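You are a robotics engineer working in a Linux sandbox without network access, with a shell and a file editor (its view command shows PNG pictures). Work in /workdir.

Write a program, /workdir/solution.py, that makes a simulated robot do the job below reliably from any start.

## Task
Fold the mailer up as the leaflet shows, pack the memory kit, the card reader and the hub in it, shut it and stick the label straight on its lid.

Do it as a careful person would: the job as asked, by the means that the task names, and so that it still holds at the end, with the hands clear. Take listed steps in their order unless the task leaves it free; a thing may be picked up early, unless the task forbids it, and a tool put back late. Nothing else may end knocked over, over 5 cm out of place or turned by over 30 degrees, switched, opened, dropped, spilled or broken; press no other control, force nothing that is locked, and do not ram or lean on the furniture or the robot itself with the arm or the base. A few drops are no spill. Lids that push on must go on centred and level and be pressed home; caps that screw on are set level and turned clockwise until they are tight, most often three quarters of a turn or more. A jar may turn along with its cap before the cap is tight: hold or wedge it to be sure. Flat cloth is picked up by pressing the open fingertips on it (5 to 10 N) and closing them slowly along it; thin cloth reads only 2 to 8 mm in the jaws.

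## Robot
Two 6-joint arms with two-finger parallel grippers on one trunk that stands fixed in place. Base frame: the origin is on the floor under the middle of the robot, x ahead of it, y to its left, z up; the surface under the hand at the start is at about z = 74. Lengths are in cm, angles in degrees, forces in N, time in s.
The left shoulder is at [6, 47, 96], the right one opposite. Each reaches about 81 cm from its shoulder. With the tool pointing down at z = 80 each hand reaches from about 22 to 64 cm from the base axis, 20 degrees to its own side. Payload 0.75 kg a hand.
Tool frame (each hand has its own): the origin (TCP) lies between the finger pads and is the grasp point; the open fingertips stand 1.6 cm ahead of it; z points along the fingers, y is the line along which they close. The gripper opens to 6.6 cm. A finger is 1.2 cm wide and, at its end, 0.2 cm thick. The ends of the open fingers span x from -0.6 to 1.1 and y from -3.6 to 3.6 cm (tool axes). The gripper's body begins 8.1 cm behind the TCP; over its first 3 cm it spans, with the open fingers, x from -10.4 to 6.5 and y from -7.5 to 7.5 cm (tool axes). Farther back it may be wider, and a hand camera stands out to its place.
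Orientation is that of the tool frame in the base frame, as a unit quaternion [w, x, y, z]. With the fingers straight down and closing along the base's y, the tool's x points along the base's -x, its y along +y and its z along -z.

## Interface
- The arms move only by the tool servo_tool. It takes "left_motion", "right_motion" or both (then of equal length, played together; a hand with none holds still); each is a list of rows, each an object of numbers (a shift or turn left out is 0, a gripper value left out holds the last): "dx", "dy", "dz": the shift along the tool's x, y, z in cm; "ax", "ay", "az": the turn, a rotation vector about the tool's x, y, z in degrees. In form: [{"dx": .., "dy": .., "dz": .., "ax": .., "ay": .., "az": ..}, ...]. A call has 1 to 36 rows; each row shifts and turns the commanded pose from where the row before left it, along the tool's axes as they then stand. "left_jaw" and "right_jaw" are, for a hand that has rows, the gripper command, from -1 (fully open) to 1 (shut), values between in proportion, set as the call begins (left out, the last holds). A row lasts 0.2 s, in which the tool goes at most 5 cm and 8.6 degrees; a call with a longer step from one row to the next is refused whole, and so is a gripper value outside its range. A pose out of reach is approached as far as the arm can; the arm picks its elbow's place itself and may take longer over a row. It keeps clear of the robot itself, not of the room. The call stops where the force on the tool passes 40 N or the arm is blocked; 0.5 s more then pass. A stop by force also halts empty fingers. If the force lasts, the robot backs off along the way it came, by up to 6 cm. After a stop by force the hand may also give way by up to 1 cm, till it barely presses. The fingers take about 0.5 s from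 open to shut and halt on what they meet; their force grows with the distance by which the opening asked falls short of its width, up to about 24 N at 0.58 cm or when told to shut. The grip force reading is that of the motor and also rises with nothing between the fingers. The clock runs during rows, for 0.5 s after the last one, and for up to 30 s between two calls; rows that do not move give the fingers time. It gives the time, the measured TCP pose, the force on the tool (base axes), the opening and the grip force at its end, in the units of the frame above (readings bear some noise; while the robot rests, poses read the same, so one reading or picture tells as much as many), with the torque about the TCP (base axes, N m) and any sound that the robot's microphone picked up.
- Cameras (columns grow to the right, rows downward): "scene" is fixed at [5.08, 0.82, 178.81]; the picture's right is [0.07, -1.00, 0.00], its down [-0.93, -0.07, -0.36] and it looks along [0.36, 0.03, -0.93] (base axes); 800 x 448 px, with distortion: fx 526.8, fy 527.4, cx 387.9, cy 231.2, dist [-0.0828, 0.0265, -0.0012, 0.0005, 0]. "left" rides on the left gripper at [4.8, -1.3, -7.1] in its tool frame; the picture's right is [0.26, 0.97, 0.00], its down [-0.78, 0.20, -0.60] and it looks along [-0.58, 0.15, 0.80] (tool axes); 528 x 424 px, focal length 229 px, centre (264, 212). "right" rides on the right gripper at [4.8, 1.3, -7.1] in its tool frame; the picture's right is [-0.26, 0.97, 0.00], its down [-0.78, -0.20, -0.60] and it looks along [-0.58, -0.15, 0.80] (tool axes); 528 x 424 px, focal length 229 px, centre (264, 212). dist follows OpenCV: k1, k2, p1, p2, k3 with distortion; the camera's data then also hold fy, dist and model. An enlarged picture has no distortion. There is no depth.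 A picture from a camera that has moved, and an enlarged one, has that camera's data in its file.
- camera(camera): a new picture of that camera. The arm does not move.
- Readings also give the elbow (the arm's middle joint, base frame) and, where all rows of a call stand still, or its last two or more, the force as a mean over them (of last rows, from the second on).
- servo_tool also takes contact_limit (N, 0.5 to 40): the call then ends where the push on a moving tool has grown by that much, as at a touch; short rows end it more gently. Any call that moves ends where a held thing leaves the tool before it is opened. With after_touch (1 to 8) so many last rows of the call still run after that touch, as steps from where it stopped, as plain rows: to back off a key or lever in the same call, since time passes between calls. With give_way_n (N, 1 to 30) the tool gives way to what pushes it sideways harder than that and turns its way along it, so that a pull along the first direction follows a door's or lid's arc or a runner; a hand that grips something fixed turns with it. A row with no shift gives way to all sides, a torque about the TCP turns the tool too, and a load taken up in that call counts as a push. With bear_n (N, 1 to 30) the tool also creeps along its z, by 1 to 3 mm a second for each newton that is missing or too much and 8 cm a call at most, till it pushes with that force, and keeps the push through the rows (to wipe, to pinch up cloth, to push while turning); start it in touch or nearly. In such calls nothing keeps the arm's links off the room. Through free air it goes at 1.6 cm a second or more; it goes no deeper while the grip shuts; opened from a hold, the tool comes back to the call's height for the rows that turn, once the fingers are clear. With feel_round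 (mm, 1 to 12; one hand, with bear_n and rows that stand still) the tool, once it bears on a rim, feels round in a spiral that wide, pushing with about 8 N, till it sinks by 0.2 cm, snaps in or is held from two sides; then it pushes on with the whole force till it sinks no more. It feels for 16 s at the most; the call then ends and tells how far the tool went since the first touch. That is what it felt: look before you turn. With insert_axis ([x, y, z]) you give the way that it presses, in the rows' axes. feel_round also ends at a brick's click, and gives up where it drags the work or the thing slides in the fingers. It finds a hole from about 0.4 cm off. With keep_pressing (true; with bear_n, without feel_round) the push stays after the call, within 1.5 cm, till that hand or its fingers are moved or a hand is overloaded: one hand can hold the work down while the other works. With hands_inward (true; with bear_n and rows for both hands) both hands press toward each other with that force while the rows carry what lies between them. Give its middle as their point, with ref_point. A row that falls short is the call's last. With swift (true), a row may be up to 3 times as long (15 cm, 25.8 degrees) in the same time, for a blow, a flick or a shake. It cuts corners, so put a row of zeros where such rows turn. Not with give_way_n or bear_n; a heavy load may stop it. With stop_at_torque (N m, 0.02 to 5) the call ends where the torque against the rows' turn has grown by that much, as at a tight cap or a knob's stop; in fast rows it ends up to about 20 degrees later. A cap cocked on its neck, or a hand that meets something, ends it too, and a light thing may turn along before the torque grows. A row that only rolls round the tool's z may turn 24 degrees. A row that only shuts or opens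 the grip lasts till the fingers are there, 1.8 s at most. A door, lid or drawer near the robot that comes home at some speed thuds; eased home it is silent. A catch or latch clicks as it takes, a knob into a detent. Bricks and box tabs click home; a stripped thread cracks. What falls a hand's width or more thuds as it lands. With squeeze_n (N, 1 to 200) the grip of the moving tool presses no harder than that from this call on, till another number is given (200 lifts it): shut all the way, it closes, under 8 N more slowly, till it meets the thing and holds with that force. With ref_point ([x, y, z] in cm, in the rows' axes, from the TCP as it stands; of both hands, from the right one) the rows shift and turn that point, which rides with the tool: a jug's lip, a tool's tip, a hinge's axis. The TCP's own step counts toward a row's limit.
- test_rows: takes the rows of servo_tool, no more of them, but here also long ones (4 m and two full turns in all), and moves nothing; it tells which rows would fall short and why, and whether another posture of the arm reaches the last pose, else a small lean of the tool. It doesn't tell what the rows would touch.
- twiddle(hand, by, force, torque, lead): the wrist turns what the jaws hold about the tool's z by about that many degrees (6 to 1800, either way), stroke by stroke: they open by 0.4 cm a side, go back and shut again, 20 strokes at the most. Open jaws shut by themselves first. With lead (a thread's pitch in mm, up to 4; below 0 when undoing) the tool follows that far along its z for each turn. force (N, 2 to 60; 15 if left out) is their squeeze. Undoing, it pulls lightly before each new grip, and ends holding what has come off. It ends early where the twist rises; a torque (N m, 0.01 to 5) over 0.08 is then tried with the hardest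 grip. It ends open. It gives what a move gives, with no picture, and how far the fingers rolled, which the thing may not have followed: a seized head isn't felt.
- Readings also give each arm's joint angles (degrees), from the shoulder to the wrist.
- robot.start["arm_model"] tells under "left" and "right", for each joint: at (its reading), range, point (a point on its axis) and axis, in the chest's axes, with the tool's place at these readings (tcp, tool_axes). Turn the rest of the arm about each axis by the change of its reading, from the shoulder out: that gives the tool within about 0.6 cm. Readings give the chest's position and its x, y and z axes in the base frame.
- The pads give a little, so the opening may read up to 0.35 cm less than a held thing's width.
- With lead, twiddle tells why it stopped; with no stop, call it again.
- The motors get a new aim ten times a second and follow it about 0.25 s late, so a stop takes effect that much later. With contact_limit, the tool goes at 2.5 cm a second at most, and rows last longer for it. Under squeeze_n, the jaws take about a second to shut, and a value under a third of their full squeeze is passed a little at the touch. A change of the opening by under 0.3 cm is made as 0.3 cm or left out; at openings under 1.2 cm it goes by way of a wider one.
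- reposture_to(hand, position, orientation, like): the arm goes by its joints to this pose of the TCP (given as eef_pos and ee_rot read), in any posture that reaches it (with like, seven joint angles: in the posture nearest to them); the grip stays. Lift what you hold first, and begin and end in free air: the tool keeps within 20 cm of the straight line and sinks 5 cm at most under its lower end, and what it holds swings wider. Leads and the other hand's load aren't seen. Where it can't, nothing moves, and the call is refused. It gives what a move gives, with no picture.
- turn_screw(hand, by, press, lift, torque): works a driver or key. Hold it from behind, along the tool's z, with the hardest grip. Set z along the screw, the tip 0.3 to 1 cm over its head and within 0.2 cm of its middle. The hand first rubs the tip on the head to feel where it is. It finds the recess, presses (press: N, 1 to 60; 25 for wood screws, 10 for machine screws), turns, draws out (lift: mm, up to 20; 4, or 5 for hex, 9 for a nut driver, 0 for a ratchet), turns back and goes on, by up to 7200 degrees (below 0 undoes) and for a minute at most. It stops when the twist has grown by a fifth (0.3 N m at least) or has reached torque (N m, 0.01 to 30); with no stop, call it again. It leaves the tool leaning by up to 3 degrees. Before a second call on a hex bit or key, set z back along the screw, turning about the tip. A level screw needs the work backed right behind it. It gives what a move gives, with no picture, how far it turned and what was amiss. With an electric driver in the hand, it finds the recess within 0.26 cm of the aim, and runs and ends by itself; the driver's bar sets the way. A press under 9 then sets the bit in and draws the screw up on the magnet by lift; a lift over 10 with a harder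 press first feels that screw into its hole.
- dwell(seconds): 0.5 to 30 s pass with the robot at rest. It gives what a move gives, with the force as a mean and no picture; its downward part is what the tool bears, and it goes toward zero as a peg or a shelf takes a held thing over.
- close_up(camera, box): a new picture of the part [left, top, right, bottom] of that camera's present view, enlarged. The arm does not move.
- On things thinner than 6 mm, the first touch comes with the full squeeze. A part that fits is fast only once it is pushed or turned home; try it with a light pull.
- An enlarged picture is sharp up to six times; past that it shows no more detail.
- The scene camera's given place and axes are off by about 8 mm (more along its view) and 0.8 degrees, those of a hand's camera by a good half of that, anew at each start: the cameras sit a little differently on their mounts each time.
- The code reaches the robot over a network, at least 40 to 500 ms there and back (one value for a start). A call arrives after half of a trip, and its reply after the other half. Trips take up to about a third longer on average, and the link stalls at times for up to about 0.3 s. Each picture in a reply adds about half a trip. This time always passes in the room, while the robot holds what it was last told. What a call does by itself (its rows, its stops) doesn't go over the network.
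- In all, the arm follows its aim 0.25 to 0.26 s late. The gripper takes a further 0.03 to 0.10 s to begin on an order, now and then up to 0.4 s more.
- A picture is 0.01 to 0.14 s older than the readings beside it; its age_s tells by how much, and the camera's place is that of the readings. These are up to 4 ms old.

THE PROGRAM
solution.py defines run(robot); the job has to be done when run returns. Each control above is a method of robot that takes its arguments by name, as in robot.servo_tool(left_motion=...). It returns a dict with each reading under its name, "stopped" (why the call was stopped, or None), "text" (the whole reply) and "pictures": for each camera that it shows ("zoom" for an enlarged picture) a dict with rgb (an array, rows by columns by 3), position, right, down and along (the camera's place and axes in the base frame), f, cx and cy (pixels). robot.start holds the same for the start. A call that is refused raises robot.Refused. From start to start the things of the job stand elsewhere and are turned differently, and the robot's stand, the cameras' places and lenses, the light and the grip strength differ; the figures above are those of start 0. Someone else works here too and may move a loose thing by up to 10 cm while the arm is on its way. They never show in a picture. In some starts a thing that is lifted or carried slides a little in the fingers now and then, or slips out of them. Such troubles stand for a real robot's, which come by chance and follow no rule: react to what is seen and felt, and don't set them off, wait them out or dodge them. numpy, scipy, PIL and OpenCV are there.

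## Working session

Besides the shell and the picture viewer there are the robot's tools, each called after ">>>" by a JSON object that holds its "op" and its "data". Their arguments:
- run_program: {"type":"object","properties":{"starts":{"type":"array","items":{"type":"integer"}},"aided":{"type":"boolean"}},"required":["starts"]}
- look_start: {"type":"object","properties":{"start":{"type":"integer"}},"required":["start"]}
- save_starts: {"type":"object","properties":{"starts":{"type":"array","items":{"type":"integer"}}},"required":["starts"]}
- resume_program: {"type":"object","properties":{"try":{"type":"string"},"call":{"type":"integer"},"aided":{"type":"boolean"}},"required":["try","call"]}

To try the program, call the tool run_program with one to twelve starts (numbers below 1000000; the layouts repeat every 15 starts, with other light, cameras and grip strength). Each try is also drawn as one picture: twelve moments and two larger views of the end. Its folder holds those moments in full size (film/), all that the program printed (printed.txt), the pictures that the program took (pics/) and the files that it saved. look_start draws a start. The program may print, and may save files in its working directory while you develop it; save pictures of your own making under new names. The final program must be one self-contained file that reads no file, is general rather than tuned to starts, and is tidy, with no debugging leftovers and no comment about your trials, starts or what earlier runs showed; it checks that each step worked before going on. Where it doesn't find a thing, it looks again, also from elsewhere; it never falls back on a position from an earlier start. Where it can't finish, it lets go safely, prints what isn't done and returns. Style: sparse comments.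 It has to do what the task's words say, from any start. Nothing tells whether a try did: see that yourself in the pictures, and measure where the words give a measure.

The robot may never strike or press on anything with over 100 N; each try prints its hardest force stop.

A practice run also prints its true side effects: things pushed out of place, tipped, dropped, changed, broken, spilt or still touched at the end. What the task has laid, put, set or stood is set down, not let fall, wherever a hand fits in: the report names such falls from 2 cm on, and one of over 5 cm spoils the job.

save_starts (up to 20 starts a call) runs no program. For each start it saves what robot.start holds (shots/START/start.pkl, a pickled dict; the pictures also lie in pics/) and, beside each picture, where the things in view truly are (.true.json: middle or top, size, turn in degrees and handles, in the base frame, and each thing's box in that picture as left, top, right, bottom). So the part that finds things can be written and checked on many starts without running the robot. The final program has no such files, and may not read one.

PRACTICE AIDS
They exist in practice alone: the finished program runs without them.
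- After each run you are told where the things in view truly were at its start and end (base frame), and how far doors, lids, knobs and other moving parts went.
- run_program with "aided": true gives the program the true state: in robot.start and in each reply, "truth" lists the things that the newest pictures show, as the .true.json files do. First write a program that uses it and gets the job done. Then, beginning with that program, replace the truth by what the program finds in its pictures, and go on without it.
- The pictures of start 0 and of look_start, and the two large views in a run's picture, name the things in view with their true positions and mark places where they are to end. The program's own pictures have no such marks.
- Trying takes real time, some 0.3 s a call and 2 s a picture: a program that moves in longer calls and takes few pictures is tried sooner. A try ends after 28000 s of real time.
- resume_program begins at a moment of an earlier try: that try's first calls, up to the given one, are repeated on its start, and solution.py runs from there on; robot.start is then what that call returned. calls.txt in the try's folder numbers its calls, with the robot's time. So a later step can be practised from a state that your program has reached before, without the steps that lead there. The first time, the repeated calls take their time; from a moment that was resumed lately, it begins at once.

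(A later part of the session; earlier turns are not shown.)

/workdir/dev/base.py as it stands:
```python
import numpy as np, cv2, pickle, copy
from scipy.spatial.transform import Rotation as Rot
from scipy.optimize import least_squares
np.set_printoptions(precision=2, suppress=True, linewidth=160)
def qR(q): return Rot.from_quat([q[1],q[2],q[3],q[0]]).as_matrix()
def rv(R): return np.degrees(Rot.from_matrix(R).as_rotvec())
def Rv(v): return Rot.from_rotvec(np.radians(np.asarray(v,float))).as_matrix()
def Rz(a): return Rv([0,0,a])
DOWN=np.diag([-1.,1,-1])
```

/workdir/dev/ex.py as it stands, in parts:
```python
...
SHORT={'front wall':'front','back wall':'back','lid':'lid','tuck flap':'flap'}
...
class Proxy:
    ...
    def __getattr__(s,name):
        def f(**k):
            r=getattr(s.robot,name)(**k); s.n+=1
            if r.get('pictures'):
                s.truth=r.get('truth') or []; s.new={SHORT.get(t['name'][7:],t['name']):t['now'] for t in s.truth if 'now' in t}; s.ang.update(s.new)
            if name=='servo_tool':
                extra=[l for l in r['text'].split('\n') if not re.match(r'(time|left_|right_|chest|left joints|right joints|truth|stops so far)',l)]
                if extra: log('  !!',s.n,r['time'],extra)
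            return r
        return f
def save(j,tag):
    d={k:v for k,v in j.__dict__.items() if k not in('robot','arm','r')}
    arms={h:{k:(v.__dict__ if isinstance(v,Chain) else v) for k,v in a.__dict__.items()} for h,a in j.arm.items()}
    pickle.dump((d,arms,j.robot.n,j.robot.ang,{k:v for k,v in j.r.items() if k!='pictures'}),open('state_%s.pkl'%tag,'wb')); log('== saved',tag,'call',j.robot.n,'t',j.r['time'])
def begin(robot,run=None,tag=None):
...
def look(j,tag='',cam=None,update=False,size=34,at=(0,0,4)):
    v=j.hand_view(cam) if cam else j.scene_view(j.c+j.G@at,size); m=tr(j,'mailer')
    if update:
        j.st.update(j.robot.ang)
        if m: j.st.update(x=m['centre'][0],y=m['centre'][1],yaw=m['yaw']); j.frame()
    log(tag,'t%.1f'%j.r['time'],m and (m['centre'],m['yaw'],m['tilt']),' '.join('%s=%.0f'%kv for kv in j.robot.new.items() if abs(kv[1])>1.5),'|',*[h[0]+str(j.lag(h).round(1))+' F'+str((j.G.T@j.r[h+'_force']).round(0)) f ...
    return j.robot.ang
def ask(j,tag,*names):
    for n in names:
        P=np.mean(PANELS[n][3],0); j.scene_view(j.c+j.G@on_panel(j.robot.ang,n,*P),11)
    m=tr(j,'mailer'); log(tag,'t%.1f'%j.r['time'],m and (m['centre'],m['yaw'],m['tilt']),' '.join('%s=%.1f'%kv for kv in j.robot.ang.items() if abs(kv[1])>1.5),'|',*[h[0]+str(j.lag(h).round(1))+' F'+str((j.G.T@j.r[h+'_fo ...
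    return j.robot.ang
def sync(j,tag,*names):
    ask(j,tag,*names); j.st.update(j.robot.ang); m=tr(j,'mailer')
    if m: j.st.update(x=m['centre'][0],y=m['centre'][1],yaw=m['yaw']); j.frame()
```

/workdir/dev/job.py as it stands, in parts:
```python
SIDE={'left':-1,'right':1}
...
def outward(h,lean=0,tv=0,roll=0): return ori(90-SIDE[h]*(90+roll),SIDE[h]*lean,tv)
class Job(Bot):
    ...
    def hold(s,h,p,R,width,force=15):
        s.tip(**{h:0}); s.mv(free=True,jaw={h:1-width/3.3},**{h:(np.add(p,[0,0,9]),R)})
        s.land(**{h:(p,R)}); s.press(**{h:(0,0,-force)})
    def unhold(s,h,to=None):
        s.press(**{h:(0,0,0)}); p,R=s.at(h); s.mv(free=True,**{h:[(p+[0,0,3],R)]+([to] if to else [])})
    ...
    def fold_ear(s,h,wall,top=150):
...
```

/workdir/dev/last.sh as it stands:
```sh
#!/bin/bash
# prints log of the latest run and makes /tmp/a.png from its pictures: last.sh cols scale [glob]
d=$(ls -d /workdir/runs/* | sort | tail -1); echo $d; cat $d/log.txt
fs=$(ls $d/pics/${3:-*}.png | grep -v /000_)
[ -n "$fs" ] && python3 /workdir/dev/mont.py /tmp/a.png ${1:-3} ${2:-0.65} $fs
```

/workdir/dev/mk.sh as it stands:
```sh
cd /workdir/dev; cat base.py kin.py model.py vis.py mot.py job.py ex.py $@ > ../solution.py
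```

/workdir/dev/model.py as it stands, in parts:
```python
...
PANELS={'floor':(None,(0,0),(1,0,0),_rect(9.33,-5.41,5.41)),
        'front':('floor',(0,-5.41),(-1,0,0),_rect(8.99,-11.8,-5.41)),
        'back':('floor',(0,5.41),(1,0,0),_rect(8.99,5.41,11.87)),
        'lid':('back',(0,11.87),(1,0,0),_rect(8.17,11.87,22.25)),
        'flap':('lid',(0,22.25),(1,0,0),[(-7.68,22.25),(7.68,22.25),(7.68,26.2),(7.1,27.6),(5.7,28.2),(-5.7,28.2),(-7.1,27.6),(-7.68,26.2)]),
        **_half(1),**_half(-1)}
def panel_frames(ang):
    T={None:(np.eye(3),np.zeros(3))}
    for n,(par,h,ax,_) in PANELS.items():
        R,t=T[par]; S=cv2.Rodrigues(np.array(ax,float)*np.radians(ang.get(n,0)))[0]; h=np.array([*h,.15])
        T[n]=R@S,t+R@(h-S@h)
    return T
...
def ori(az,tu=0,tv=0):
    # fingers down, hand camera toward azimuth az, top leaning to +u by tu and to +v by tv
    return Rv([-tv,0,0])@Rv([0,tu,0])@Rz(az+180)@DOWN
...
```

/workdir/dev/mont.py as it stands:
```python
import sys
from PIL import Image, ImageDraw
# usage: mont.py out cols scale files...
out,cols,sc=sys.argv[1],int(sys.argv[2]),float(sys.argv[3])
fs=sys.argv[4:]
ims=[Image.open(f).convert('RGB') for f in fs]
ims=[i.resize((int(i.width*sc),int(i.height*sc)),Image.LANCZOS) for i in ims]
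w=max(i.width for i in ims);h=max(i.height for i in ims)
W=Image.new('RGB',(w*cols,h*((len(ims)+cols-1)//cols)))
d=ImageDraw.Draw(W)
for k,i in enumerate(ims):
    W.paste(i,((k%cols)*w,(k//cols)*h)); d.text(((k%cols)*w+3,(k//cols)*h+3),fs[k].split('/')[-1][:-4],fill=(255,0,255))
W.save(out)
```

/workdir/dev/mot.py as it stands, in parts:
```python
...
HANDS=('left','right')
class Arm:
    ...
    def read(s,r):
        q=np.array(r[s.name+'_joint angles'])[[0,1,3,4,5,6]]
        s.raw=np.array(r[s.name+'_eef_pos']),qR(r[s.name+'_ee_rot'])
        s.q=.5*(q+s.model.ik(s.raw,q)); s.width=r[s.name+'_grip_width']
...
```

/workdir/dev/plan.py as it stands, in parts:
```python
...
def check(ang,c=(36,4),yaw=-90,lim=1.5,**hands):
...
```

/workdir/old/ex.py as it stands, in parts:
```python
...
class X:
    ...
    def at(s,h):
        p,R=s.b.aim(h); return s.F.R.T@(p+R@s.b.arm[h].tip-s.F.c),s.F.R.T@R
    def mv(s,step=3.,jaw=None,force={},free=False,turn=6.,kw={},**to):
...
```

```bash
cd /workdir; dev/last.sh 4 0.4 '*' | cut -c1-200
```

```text
/workdir/runs/033_start3
find {'x': np.float64(34.3), 'y': np.float64(6.3), 'yaw': np.float64(-88.3)} 485 613
dragged t138.0 ([34.3, 5.9, 74.2], -89.0, 0) earFL=-8.7 front=82.2 earFR=-9.1 | l[ 0.1 -0.1 -0.1] F[ 2.  2. -3.] r[ 0.2  0.1 -0.2] F[-7.  5. -3.]
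prised t159.0 ([34.2, 6.1, 74.1], -88.0, 0) earFL=-8.7 front=80.2 earFR=-9.0 wingL=5.9 lid=52.2 | l[-0.4 -0.1 -0.5] F[-0. 15.  3.] r[-0.2 -0.2  0. ] F[  7. -10.  22.]
rest t161.2 ([34.2, 6.1, 74.1], -88.0, 0) earFL=-8.7 front=80.2 earFR=-9.0 lid=20.0 | l[-0.2  0.3  0.3] F[ -7. -10.   0.] r[-0.3 -0.1  0.1] F[ 0.  1. 21.]
== saved l1 call 120 t 161.2
raised t173.0 ([34.2, 6.1, 74.1], -88.0, 0) earFL=-8.7 front=80.2 earFR=-9.0 back=5.2 wingL=1.6 lid=88.4 | l[-0.3  0.  -0.1] F[ 3.  9. -1.] r[-0.3 -0.1  0. ] F[ 5. -5. 19.]
pinch 0.23
== saved pinch call 132 t 179.9
back 60 t183.3 ([34.1, 6.2, 74.1], -87.0, 0) earFL=-8.7 front=80.2 earFR=-9.0 back=56.7 lid=32.7 | l[-0.3 -0.  -0.1] F[-6. -4. -1.] r[-0.3 -0.2  0.1] F[ 3. -5. 19.]
back 100 t187.0 ([34.1, 6.2, 74.1], -87.0, 0) earFL=-8.7 front=80.2 earFR=-9.0 back=96.2 lid=-27.9 | l[-0.3  0.2  0.2] F[-7. -3.  4.] r[-0.3 -0.2  0.1] F[ 3. -5. 20.]
back 122 t189.7 ([34.1, 6.2, 74.1], -87.0, 0) earFL=-8.7 front=80.2 earFR=-9.0 back=115.4 lid=-53.8 | l[-0.2  0.7  0.4] F[ 2. 10.  9.] r[-0.3 -0.2  0.1] F[ 2. -5. 19.]
free t194.4 ([34.1, 6.2, 74.1], -87.0, 0) earFL=-8.7 front=80.2 earFR=-9.0 back=115.4 lid=-55.5 | l[-0.2  0.3  0.3] F[0. 3. 9.] r[ 0.1  0.2 -0.2] F[-6.  4. -5.]
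over t197.9 ([34.1, 6.2, 74.1], -87.0, 0) earFL=-8.7 earBL=-27.1 front=80.2 earFR=-9.0 earBR=-27.1 back=115.4 wingL=-2.1 lid=-84.0 | l[-0.2  0.8  0.8] F[-1.  5. 28.] r[ 0.2  0.  -0.2] F[-5.  4. -3.]
rest t207.4 ([33.9, 6.0, 74.1], -87.0, 0) earFL=-8.7 earBL=-11.0 front=80.2 earFR=-9.0 earBR=-11.0 back=115.4 lid=-32.9 | l[-0.5  0.2 -0.2] F[ 2.  1. -3.] r[ 0.3  0.  -0.1] F[-5.  3. -3.]
 t207.4 ([33.9, 6.0, 74.1], -87.0, 0) earFR=-9 earBR=-11 earBL=-11 lid=-33 | l[-0.5  0.2 -0.2] F[ 2.  1. -3.] r[ 0.3  0.  -0.1] F[-5.  3. -3.]
== saved b1 call 157 t 207.4
```

```bash
cd /workdir
python3 - <<'E'
s=open('/workdir/dev/ex.py').read()
s=s.replace("""s.ang.update(s.new)
""","""s.ang.update(s.new); s.infer()
""")
s=s.replace("""def save(j,tag):""","""    def infer(s):
        m=[t for t in s.truth if t['name']=='mailer']; seen={SHORT[t['name'][7:]]:t['centre'] for t in s.truth if 'now' in t and t['name'][7:] in SHORT}
        miss={PANELS[n][0] for n in seen}; miss|={PANELS[n][0] for n in miss}; miss=sorted(miss-set(seen)-{'floor',None})
        if not m or not miss or m[0]['tilt']>1: return
        m=m[0]; G=Rz(m['yaw']); c=np.array([*m['centre'][:2],m['centre'][2]-.12]); x0=np.array([s.ang.get(k,0.) for k in miss])
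        def res(x):
            T=panel_frames({**s.ang,**dict(zip(miss,x))})
            return np.concatenate([G@(T[n][0]@[*(np.min(PANELS[n][3],0)+np.max(PANELS[n][3],0))/2,.15]+T[n][1])+c-p for n,p in seen.items()]+[(x-x0)*.002])
        x=least_squares(res,x0).x; new={k:float(v) for k,v,v0 in zip(miss,x,x0) if abs(v-v0)>2.5}; s.ang.update(new); s.new.update(new)
def save(j,tag):""")
s=s.replace("""' '.join('%s=%.1f'%kv for kv in j.robot.ang.items() if abs(kv[1])>1.5)""","""changed(j,names)""")
s+='''_last={}
def changed(j,names):
    out=' '.join('%s=%.0f'%(k,v) for k,v in j.robot.ang.items() if k in names or abs(v-_last.get(k,0))>1.5); _last.update(j.robot.ang); return out
'''
open('/workdir/dev/ex.py','w').write(s)
E
cat > dev/e14.py <<'E'
def run(robot):
    j=begin(robot,'033','b1'); sync(j,'start','back','lid')
    for h,o in(('left','right'),('right','left')):
        sd=SIDE[h]; j.mv(free=True,**{h:((sd*20,2,14),outward(h,30)),o:((-sd*14,-1,16),outward(o,25))})
        j.hold(o,(sd*2,-.5,.3),outward(o,25),6); look(j,'hold')
        for wall in('back','front'): j.fold_ear(h,wall); look(j)
        j.unhold(o); j.mv(free=True,**{o:(j.at(o)[0]+[-sd*3,-1,8],None)}); save(j,'ears'+h)
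    j.mv(free=True,**{h:((SIDE[h]*20,0,16),outward(h,20)) for h in HANDS}); sync(j,'end','back','front','earBL','earBR','earFL','earFR'); look(j); save(j,'ears')
E
sh dev/mk.sh e14.py
```

```text
(no output)
```

>>> {"op": "resume_program", "data": {"try": "runs/033_start3", "call": 157, "aided": true}}

```text
start 3: the program ran to its end; ended at 317 s after 74 calls; force stops 0; side effects: none; picture: runs/034_start3/film.png
truly, at the start (base frame, cm): mailer middle [35.4, 11.3, 74.1], turned -87.0 degrees; memory kit middle [45.4, 42.0, 75.2], turned 82.0 degrees; mailer inside top [35.8, 11.3, 74.3], turned -87.0 degrees; card reader middle [52.9, 40.9, 75.2], turned 82.0 degrees; hub middle [60.5, 39.9, 75.2], turned 82.0 degrees; label middle [32.9, -32.3, 81.5], turned -95.0 degrees; mailer right outer wall middle [35.9, -1.3, 74.1], turned to -0.0 degrees (shut 90.0, open 0.0); mailer right wall top middle [36.1, -4.8, 74.1], turned to 0.0 degrees (shut 90.0, open 0.0); mailer right inner wall middle [36.2, -8.4, 74.1], turned to 0.0 degrees (shut 90.0, open 0.0); mailer right front ear middle [27.4, -0.4, 74.1], turned to -0.0 degrees (shut 90.0, open 0.0); mailer right back ear middle [44.4, 0.3, 74.1], turned to 0.0 degrees (shut 90.0, open 0.0); mailer left inner wall middle [34.5, 31.0, 74.1], turned to 0.0 degrees (shut 90.0, open 0.0); mailer left wall top middle [34.6, 27.5, 74.1], turned to 0.0 degrees (shut 90.0, open 0.0); order tray middle [52.9, 40.9, 74.4], turned 82.0 degrees; mailer left back ear middle [43.3, 23.1, 74.1], turned to 0.0 degrees (shut 90.0, open 0.0); mailer front wall middle [26.7, 10.9, 74.1], turned to 0.0 degrees (shut 90.0, open 0.0)
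truly, at the end (base frame, cm): mailer middle [34.1, 5.8, 74.1], turned -88.0 degrees; memory kit middle [45.4, 42.0, 75.2], turned 82.0 degrees; mailer inside top [34.5, 5.8, 74.3], turned -88.0 degrees; card reader middle [52.9, 40.9, 75.2], turned 82.0 degrees; hub middle [60.5, 39.9, 75.2], turned 82.0 degrees; label middle [32.9, -32.3, 81.5], turned -95.0 degrees; mailer left inner wall middle [33.2, 25.5, 74.2], turned to -0.0 degrees (shut 90.0, open 0.0); mailer right inner wall middle [34.9, -13.9, 74.2], turned to 0.1 degrees (shut 90.0, open 0.0); mailer left front ear middle [29.0, 15.4, 77.9], turned to 70.5 degrees (shut 90.0, open 0.0); mailer left wall top middle [33.4, 22.0, 74.2], turned to 0.1 degrees (shut 90.0, open 0.0); mailer left back ear middle [38.5, 15.6, 78.0], turned to 76.6 degrees (shut 90.0, open 0.0); mailer right wall top middle [34.8, -10.3, 74.2], turned to 0.2 degrees (shut 90.0, open 0.0); mailer right back ear middle [39.4, -3.5, 78.0], turned to 75.8 degrees (shut 90.0, open 0.0); mailer right front ear middle [30.0, -3.7, 78.0], turned to 82.0 degrees (shut 90.0, open 0.0); mailer right lid wing middle [47.7, -4.2, 82.3], turned to 0.0 degrees (shut 90.0, open 0.0); mailer left lid wing middle [46.8, 17.0, 82.3], turned to -1.0 degrees (shut 90.0, open 0.0)
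truly, parts that move: mailer right outer wall turns from 90 (shut) to 0 (open) degrees: -0 at the start, -0 to 0.1 on the way, 0 at the end; mailer right wall top turns from 90 (shut) to 0 (open) degrees: 0 at the start, 0 to 0.2 on the way, 0.2 at the end; mailer right inner wall turns from 90 (shut) to 0 (open) degrees: 0 at the start, 0 to 0.1 on the way, 0.1 at the end; mailer right front ear turns from 90 (shut) to 0 (open) degrees: -0 at the start, -10.4 to 157 on the way, 82 at the end; mailer right back ear turns from 90 (shut) to 0 (open) degrees: 0 at the start, -27.1 to 146.3 on the way, 75.8 at the end; mailer left inner wall turns from 90 (shut) to 0 (open) degrees: 0 at the start, 0 to 0 on the way, -0 at the end; mailer left wall top turns from 90 (shut) to 0 (open) degrees: 0 at the start, 0 to 0.1 on the way, 0.1 at the end; mailer left back ear turns from 90 (shut) to 0 (open) degrees: 0 at the start, -27.1 to 147.5 on the way, 76.6 at the end
```

```bash
cd /workdir; dev/last.sh 4 0.4 '*' | cut -c1-200
```

```text
/workdir/runs/034_start3
start t207.4 ([33.9, 6.0, 74.1], -87.0, 0) earFL=-9 earBL=-11 front=80 earFR=-9 earBR=-11 back=77 lid=-33 | l[-0.5  0.2 -0.2] F[ 2.  1. -3.] r[ 0.3  0.  -0.1] F[-5.  3. -3.]
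hold t219.8 ([34.0, 6.1, 74.1], -87.0, 0) front=78 back=77 earFL=-9 earBL=-11 earFR=-9 lid=-33 earBR=-11 | l[ 0.1 -0.3  0.1] F[ 2.  5. -1.] r[-0.2 -0.   0.2] F[-5.  3. 16.]
ear 90 t229.7 ([34.0, 6.1, 74.1], -87.0, 0) earBL=100 front=78 back=74 | l[ 0.2 -0.4 -0.2] F[ 1.  5. -5.] r[-0.2  0.   0.2] F[-3.  3. 17.]
ear 150 t233.2 ([34.0, 6.1, 74.1], -87.0, 0) earBL=148 back=65 | l[ 0.1  0.2 -0.1] F[-4. -3.  5.] r[-0.2  0.   0.2] F[-3.  2. 17.]
rest t237.5 ([34.0, 6.1, 74.1], -87.0, 0) earBL=77 back=65 | l[ 0.1 -0.2 -0.3] F[ 2.  5. -5.] r[-0.2  0.   0.2] F[-1.  3. 18.]
 t237.5 ([34.0, 6.1, 74.1], -87.0, 0) front=78 back=65 earBL=77 earFL=-9 earFR=-9 | l[ 0.1 -0.2 -0.3] F[ 2.  5. -5.] r[-0.2  0.   0.2] F[-1.  3. 18.]
  !! 178 241.0 ["left hand out of reach, approached as far as the arm can: row 8 (row 8: the arm would meet the robot's body; short by 2.0 cm and 0.0 degrees)"]
ear 90 t247.3 ([34.0, 6.1, 74.1], -87.0, 0) earFL=75 | l[-1.3 -0.4  1. ] F[-4. -4.  3.] r[-0.2 -0.   0.1] F[-1.  2. 17.]
ear 150 t250.8 ([34.0, 6.1, 74.1], -87.0, 0) earFL=136 front=64 | l[-1.4 -0.7  0.9] F[-4. -3.  4.] r[-0.2 -0.   0.1] F[-1.  2. 17.]
rest t255.4 ([34.0, 6.1, 74.1], -87.0, 0) earFL=71 front=66 | l[-1.5 -0.4  0.8] F[ 3.  3. -4.] r[-0.2 -0.   0.1] F[ 0.  1. 17.]
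 t255.4 ([34.0, 6.1, 74.1], -87.0, 0) front=66 back=65 earFL=71 earBL=77 earFR=-9 earBR=-11 | l[-1.5 -0.4  0.8] F[ 3.  3. -4.] r[-0.2 -0.   0.1] F[ 0.  1. 17.]
== saved earsleft call 191 t 260.6
hold t270.8 ([34.0, 5.8, 74.1], -87.0, 0) front=66 back=65 earFR=-9 earFL=70 earBL=77 earBR=-11 lid=-33 | l[-0.   0.   0.2] F[-3. -0. 21.] r[-0.2 -0.2  0.2] F[-3.  5. -2.]
ear 90 t280.6 ([34.0, 5.8, 74.1], -87.0, 0) earBR=99 back=74 | l[0.  0.  0.2] F[-3. -1. 19.] r[-0.4 -0.6 -0.1] F[-2.  5. -4.]
ear 150 t284.2 ([34.0, 5.8, 74.1], -87.0, 0) earBR=146 back=61 | l[0.  0.  0.2] F[-3. -1. 21.] r[-0.   0.1  0.1] F[ 6. -5.  5.]
rest t288.4 ([34.0, 5.8, 74.1], -87.0, 0) earBR=76 back=61 | l[0.  0.  0.2] F[-3. -1. 20.] r[-0.1 -0.3 -0.2] F[-5.  5. -4.]
 t288.4 ([34.0, 5.8, 74.1], -87.0, 0) front=66 back=61 earBR=76 earFR=-9 earFL=70 earBL=77 | l[0.  0.  0.2] F[-3. -1. 20.] r[-0.1 -0.3 -0.2] F[-5.  5. -4.]
ear 90 t298.8 ([34.1, 5.8, 74.1], -87.0, 0) front=78 earFR=91 | l[-0.   0.   0.2] F[-5. -1. 21.] r[-0.3 -0.2  0.4] F[ 7. -6.  4.]
ear 150 t302.3 ([34.1, 5.8, 74.1], -87.0, 0) front=64 earFR=157 | l[-0.   0.   0.2] F[-5. -2. 22.] r[-0.4 -0.6  0.3] F[ 7. -4.  3.]
rest t306.6 ([34.1, 5.8, 74.1], -87.0, 0) front=66 earFR=82 | l[-0.   0.1  0.2] F[-5. -1. 21.] r[-0.2  0.1  0.2] F[-5.  4. -4.]
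 t306.6 ([34.1, 5.8, 74.1], -87.0, 0) front=66 back=61 earFR=82 earBR=76 earFL=70 earBL=77 | l[-0.   0.1  0.2] F[-5. -1. 21.] r[-0.2  0.1  0.2] F[-5.  4. -4.]
== saved earsright call 223 t 311.8
end t314.0 ([34.1, 5.8, 74.1], -88.0, 0) earFL=70 earBL=77 front=66 earFR=82 earBR=76 back=61 lid=-30 | l[-0.2 -0.   0. ] F[ 4.  5. -1.] r[-0.  -0.1  0.1] F[ 1.  1. -5.]
 t314.0 ([34.1, 5.8, 74.1], -88.0, 0) earFL=70 earBL=77 earBR=76 earFR=82 | l[-0.2 -0.   0. ] F[ 4.  5. -1.] r[-0.  -0.1  0.1] F[ 1.  1. -5.]
== saved ears call 231 t 314.0
```

```bash
cd /workdir
cat >> dev/plan.py <<'E'
def across(h,lean=0,tv=0,az=90): return ori(az,SIDE[h]*lean,tv)
E
cat > /tmp/t.py <<'E'
exec(open('/workdir/dev/plan.py').read())
a=dict(front=82,back=80,lid=-33,earFL=80,earFR=80,earBL=80,earBR=80)
for c in ((34,6),(38,3)):
 for az in (90,-90):
  for h,o in(('left','right'),('right','left')):
    print(c,az,h)
    sd=SIDE[h]; H={o:T((-sd*8.6,0,.3),across(o,0,0,az),6.6)}; n='LR'[sd>0]
    for p,lean,w,(al,g) in(((19.4,0,.9),7,6.6,(0,0)),((21.3,0,2),25,0,(0,45)),((7,0,10.5),25,0,(90,40)),((7.8,0,6.4),20,6.6,(90,100)),((8.9,0,2.4),0,1,(90,180))):
      print('  ',p,check({**a,'outer'+n:al,'inner'+n:g},c,**{h:T((sd*p[0],*p[1:]),across(h,lean,0,az),w)},**H))
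E
python3 /tmp/t.py | sed -E 's/f[+-]\/[a-zA-Z]+ -?0.[0-9]//g; s/ +/ /g; s/\.( |\])/\1/g'
```

```text
(34, 6) 90 left
 (19.4, 0, 0.9) l: q[ 34 23 124 12 30 -156] r: q[ 58 49 72 -0 59 -122] cam/wingR 1.5 hands 14.2
 (21.3, 0, 2) l: q[ 21 20 133 54 29 152] r: q[ 58 49 72 -0 59 -122] cam/wingR 1.5 hands 19.7
 (7, 0, 10.5) l: q[ 42 16 113 31 37 173] r: q[ 58 49 72 -0 59 -122] cam/wingR 1.5 hands 7.9
 (7.8, 0, 6.4) l: q[ 43 21 113 26 34 173] r: q[ 58 49 72 -0 59 -122] cam/wingR 1.5 hands 5.5
 (8.9, 0, 2.4) l: q[ 49 31 102 -0 47 -131] r: q[ 58 49 72 -0 59 -122] cam/wingR 1.5 hands 2.5
(34, 6) 90 right
 (19.4, 0, 0.9) r: q[ 48 32 105 8 38 -138] l: q[ 49 34 102 -0 44 -131] cam/wingL 1.5 hands 14.2
 (21.3, 0, 2) r: q[ 39 26 119 48 26 -173] l: q[ 49 34 102 -0 44 -131] cam/wingL 1.5 hands 19.7
 (7, 0, 10.5) r: q[ 53 30 90 22 42 -141] l: q[ 49 34 102 -0 44 -131] cam/wingL 1.5 hands 7.9
 (7.8, 0, 6.4) r: q[ 54 35 89 18 41 -138] l: q[ 49 34 102 -0 44 -131] cam/wingL 1.5 hands 5.5
 (8.9, 0, 2.4) r: q[ 58 46 73 -0 61 -122] l: q[ 49 34 102 -0 44 -131] cam/wingL 1.5 hands 2.5
(34, 6) -90 left
 (19.4, 0, 0.9) l: q[ 34 23 123 12 31 24] r: q[57 50 70 0 60 57] mount/lid 1.1 mount/wingR 1.1 hands 14.2
 (21.3, 0, 2) l: q[ 20 21 131 53 30 -27] r: q[57 50 70 0 60 57] mount/lid 1.1 mount/wingR 1.1 hands 19.7
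 (7, 0, 10.5) l: q[ 41 17 112 31 38 19] r: q[57 50 70 0 60 57] mount/lid 1.1 mount/wingR 1.1 hands 7.9
 (7.8, 0, 6.4) l: q[ 42 22 112 26 35 22] r: q[57 50 70 0 60 57] mount/lid 1.1 mount/wingR 1.1 hands 5.5
 (8.9, 0, 2.4) l: q[ 49 32 101 0 47 48] r: q[57 50 70 0 60 57] mount/lid 1.1 mount/wingR 1.1 hands 2.5
(34, 6) -90 right
 (19.4, 0, 0.9) r: q[ 48 33 104 8 39 42] l: q[ 49 35 101 0 45 49] mount/lid 1.1 mount/wingL 1.1 hands 14.2
 (21.3, 0, 2) r: q[ 39 27 118 47 27 -2] l: q[ 49 35 101 0 45 49] mount/lid 1.1 mount/wingL 1.1 hands 19.7
 (7, 0, 10.5) r: q[52 31 89 22 43 38] l: q[ 49 35 101 0 45 49] mount/lid 1.1 mount/wingL 1.1 hands 7.9
 (7.8, 0, 6.4) r: q[53 35 88 18 42 41] l: q[ 49 35 101 0 45 49] mount/lid 1.1 mount/wingL 1.1 hands 5.5
 (8.9, 0, 2.4) r: q[57 47 71 0 62 57] l: q[ 49 35 101 0 45 49] mount/lid 1.1 mount/wingL 1.1 hands 2.5
(38, 3) 90 left
 (19.4, 0, 0.9) l: q[ 35 29 112 10 36 -153] r: q[ 53 49 72 -0 59 -127] cam/wingR 1.5 hands 14.2
 (21.3, 0, 2) l: q[ 23 25 122 48 32 162] r: q[ 53 49 72 -0 59 -127] cam/wingR 1.5 hands 19.7
 (7, 0, 10.5) l: q[ 41 24 101 28 42 173] r: q[ 53 49 72 -0 59 -127] cam/wingR 1.5 hands 7.9
 (7.8, 0, 6.4) l: q[ 42 28 101 23 40 173] r: q[ 53 49 72 -0 59 -127] cam/wingR 1.5 hands 5.5
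 (8.9, 0, 2.4) l: q[ 48 38 88 -0 53 -132] r: q[ 53 49 72 -0 59 -127] cam/wingR 1.5 hands 2.5
(38, 3) 90 right
 (19.4, 0, 0.9) r: q[ 41 33 103 8 40 -145] l: q[ 48 41 88 -0 51 -132] cam/wingL 1.5 hands 14.2
 (21.3, 0, 2) r: q[ 32 28 115 45 31 -173] l: q[ 48 41 88 -0 51 -132] cam/wingL 1.5 hands 19.7
 (7, 0, 10.5) r: q[ 47 30 89 24 44 -148] l: q[ 48 41 88 -0 51 -132] cam/wingL 1.5 hands 7.9
 (7.8, 0, 6.4) r: q[ 48 35 89 20 43 -145] l: q[ 48 41 88 -0 51 -132] cam/wingL 1.5 hands 5.5
 (8.9, 0, 2.4) r: q[ 52 46 73 -0 61 -128] l: q[ 48 41 88 -0 51 -132] cam/wingL 1.5 hands 2.5
(38, 3) -90 left
 (19.4, 0, 0.9) l: q[ 34 29 111 10 36 26] r: q[52 49 71 0 60 52] mount/lid 1.1 mount/wingR 1.1 hands 14.2
 (21.3, 0, 2) l: q[ 23 26 120 47 32 -17] r: q[52 49 71 0 60 52] mount/lid 1.1 mount/wingR 1.1 hands 19.7
 (7, 0, 10.5) l: q[ 41 24 100 28 43 22] r: q[52 49 71 0 60 52] mount/lid 1.1 mount/wingR 1.1 hands 7.9
 (7.8, 0, 6.4) l: q[42 29 99 23 40 25] r: q[52 49 71 0 60 52] mount/lid 1.1 mount/wingR 1.1 hands 5.5
 (8.9, 0, 2.4) l: q[47 39 87 0 54 47] r: q[52 49 71 0 60 52] mount/lid 1.1 mount/wingR 1.1 hands 2.5
(38, 3) -90 right
 (19.4, 0, 0.9) r: q[ 41 34 101 8 40 35] l: q[48 42 87 0 52 48] mount/lid 1.1 mount/wingL 1.1 hands 14.2
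 (21.3, 0, 2) r: q[ 31 29 114 44 31 -6] l: q[48 42 87 0 52 48] mount/lid 1.1 mount/wingL 1.1 hands 19.7
 (7, 0, 10.5) r: q[46 31 88 24 45 31] l: q[48 42 87 0 52 48] mount/lid 1.1 mount/wingL 1.1 hands 7.9
 (7.8, 0, 6.4) r: q[47 36 87 20 44 34] l: q[48 42 87 0 52 48] mount/lid 1.1 mount/wingL 1.1 hands 5.5
 (8.9, 0, 2.4) r: q[52 47 72 0 62 52] l: q[48 42 87 0 52 48] mount/lid 1.1 mount/wingL 1.1 hands 2.5
```

```bash
cd /workdir; ls dev; cat dev/base.py dev/kin.py dev/model.py
```

```text
base.py
dbg.py
e1.py
e10.py
e11.py
e12.py
e13.py
e14.py
e2.py
e3.py
e4.py
e5.py
e6.py
e7.py
e8.py
e9.py
ex.py
job.py
kin.py
last.sh
lay.py
mk.sh
model.py
mont.py
mot.py
plan.py
rect.py
vis.py
import numpy as np, cv2, pickle, copy
from scipy.spatial.transform import Rotation as Rot
from scipy.optimize import least_squares
np.set_printoptions(precision=2, suppress=True, linewidth=160)
def qR(q): return Rot.from_quat([q[1],q[2],q[3],q[0]]).as_matrix()
def rv(R): return np.degrees(Rot.from_matrix(R).as_rotvec())
def Rv(v): return Rot.from_rotvec(np.radians(np.asarray(v,float))).as_matrix()
def Rz(a): return Rv([0,0,a])
DOWN=np.diag([-1.,1,-1])
class Chain:
    """Forward and inverse kinematics of one arm, joint angles in degrees."""
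    def __init__(s, model, chest):
        keep=[0,1,3,4,5,6]
        s.at=np.array(model['at'])[keep]; s.range=np.array(model['range'])[keep]
        s.point=np.array(model['point'])[keep]+chest
        s.axis=np.array(model['axis'])[keep]; s.axis/=np.linalg.norm(s.axis,axis=1)[:,None]
        s.tcp=np.array(model['tcp'])+chest
        u,_,vt=np.linalg.svd(np.array(model['tool_axes']).T); s.R=u@vt
    def frames(s,q):
        R=np.eye(3); t=np.zeros(3); pts=[]; axs=[]
        for a,p,d in zip(s.axis,s.point,np.radians(q-s.at)):
            pts.append(R@p+t); axs.append(R@a)
            S=cv2.Rodrigues(a*d)[0]; t=t+R@(p-S@p); R=R@S
        return R@s.tcp+t,R@s.R,np.array(pts),np.array(axs)
    def fk(s,q): return s.frames(q)[:2]
    def jac(s,q):
        p,R,pts,axs=s.frames(q)
        return np.vstack([np.cross(axs,p-pts).T*np.pi/180,axs.T])
    def ik(s,pose,q):
        q=np.array(q,float)
        for _ in range(30):
            p,R,pts,axs=s.frames(q)
            e=np.r_[pose[0]-p,rv(pose[1]@R.T)]
            if np.abs(e).max()<1e-3: break
            J=np.vstack([np.cross(axs,p-pts).T*np.pi/180,axs.T])
            d=np.linalg.solve(J.T@J+1e-5*np.eye(6),J.T@e)
            q=np.clip(q+d*min(1,20/np.abs(d).max()),s.range[:,0]+2,s.range[:,1]-2)
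        return q
def _half(side):
    m=lambda P:[(side*u,v) for u,v in P]; n='R' if side>0 else 'L'; ax=(0,-side,0)
    ear=[(8.99,5.75),(13.4,5.75),(13.87,6.2),(13.87,10.15),(11.3,11.55),(8.99,11.55)]
    return {'outer'+n:('floor',(side*9.33,0),ax,m([(9.33,-5.52),(15.84,-5.52),(15.84,5.52),(9.33,5.52)])),
            'top'+n:('outer'+n,(side*15.84,0),ax,m([(15.84,-5.2),(16.5,-5.1),(16.5,5.1),(15.84,5.2)])),
            'inner'+n:('top'+n,(side*16.5,0),ax,m([(16.5,-5.1),(22.7,-4.82),(22.7,4.82),(16.5,5.1)])),
            'earF'+n:('front',(side*8.99,0),ax,m([(u,-v) for u,v in ear])),
            'earB'+n:('back',(side*8.99,0),ax,m(ear)),
            'wing'+n:('lid',(side*8.14,0),ax,m([(8.14,12.1),(9.3,12.4),(10.4,12.9),(11.4,13.65),(12.3,14.6),(13.72,16.7),(13.72,19.75),(8.14,21.7)]))}
def _rect(u,v0,v1): return [(-u,v0),(u,v0),(u,v1),(-u,v1)]
PANELS={'floor':(None,(0,0),(1,0,0),_rect(9.33,-5.41,5.41)),
        'front':('floor',(0,-5.41),(-1,0,0),_rect(8.99,-11.8,-5.41)),
        'back':('floor',(0,5.41),(1,0,0),_rect(8.99,5.41,11.87)),
        'lid':('back',(0,11.87),(1,0,0),_rect(8.17,11.87,22.25)),
        'flap':('lid',(0,22.25),(1,0,0),[(-7.68,22.25),(7.68,22.25),(7.68,26.2),(7.1,27.6),(5.7,28.2),(-5.7,28.2),(-7.1,27.6),(-7.68,26.2)]),
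        **_half(1),**_half(-1)}
def panel_frames(ang):
    T={None:(np.eye(3),np.zeros(3))}
    for n,(par,h,ax,_) in PANELS.items():
        R,t=T[par]; S=cv2.Rodrigues(np.array(ax,float)*np.radians(ang.get(n,0)))[0]; h=np.array([*h,.15])
        T[n]=R@S,t+R@(h-S@h)
    return T
def on_panel(ang,n,u,v,w=.15):
    R,t=panel_frames(ang)[n]; return R@[u,v,w]+t
def _hull(a,b,step=.8):
    n=lambda d:np.linspace(0,1,int(d/step)+2)
    out=[]
    for t in n(abs(a[4]-b[4])):
        x0,x1,y0,y1,z=np.array(a)*(1-t)+np.array(b)*t
        out+=[(x0+(x1-x0)*i,y0+(y1-y0)*j,z) for i in n(x1-x0) for j in n(y1-y0) if t in(0,1) or i in(0,1) or j in (0,1)]
    return np.array(out)
def hand_parts(h,width):
    o=width/2; cy=-1.4 if h=='left' else 1.4
    f=np.vstack([_hull((-.6,.6,o,o+.2,1.6),(-2.5,2.5,o+.3,o+2.7,-4.7),.5),_hull((-2.5,2.5,o+.3,o+2.7,-4.7),(-1.8,1.8,o+.3,o+2.4,-8.1))])
    return {'f+':f,'f-':f*[1,-1,1],'rail':_hull((-2.2,2.2,-7.5,7.5,-8.1),(-3,3,-7.5,7.5,-11)),
            'cam':_hull((4.2,6.5,cy-1.2,cy+1.2,-6.6),(3,6.5,cy-1.2,cy+1.2,-9.2)),
            'mount':_hull((-9,-6,-2.2,2.2,-9.5),(-10.5,-2,-2.2,2.2,-14)),'wrist':_hull((-2.5,2.5,-2.5,2.5,-11),(-3,3,-3,3,-21),1.2)}
def panel_distance(P,ang):
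    out={}; T=panel_frames(ang)
    for n,(_,_,_,poly) in PANELS.items():
        R,t=T[n]; Q=(P-t)@R; A=np.array(poly,float); E=np.roll(A,-1,0)-A
        D=Q[:,None,:2]-A; k=np.clip((D*E).sum(2)/(E*E).sum(1),0,1); d=np.linalg.norm(D-k[...,None]*E,axis=2).min(1)
        c=D[...,0]*E[:,1]-D[...,1]*E[:,0]; d[(c>0).all(1)|(c<0).all(1)]=0
        out[n]=np.hypot(d,Q[:,2]-.15).min()-.15
    return out
def ori(az,tu=0,tv=0):
    # fingers down, hand camera toward azimuth az, top leaning to +u by tu and to +v by tv
    return Rv([-tv,0,0])@Rv([0,tu,0])@Rz(az+180)@DOWN
def cs(a): return np.cos(np.radians(a)),np.sin(np.radians(a))
```

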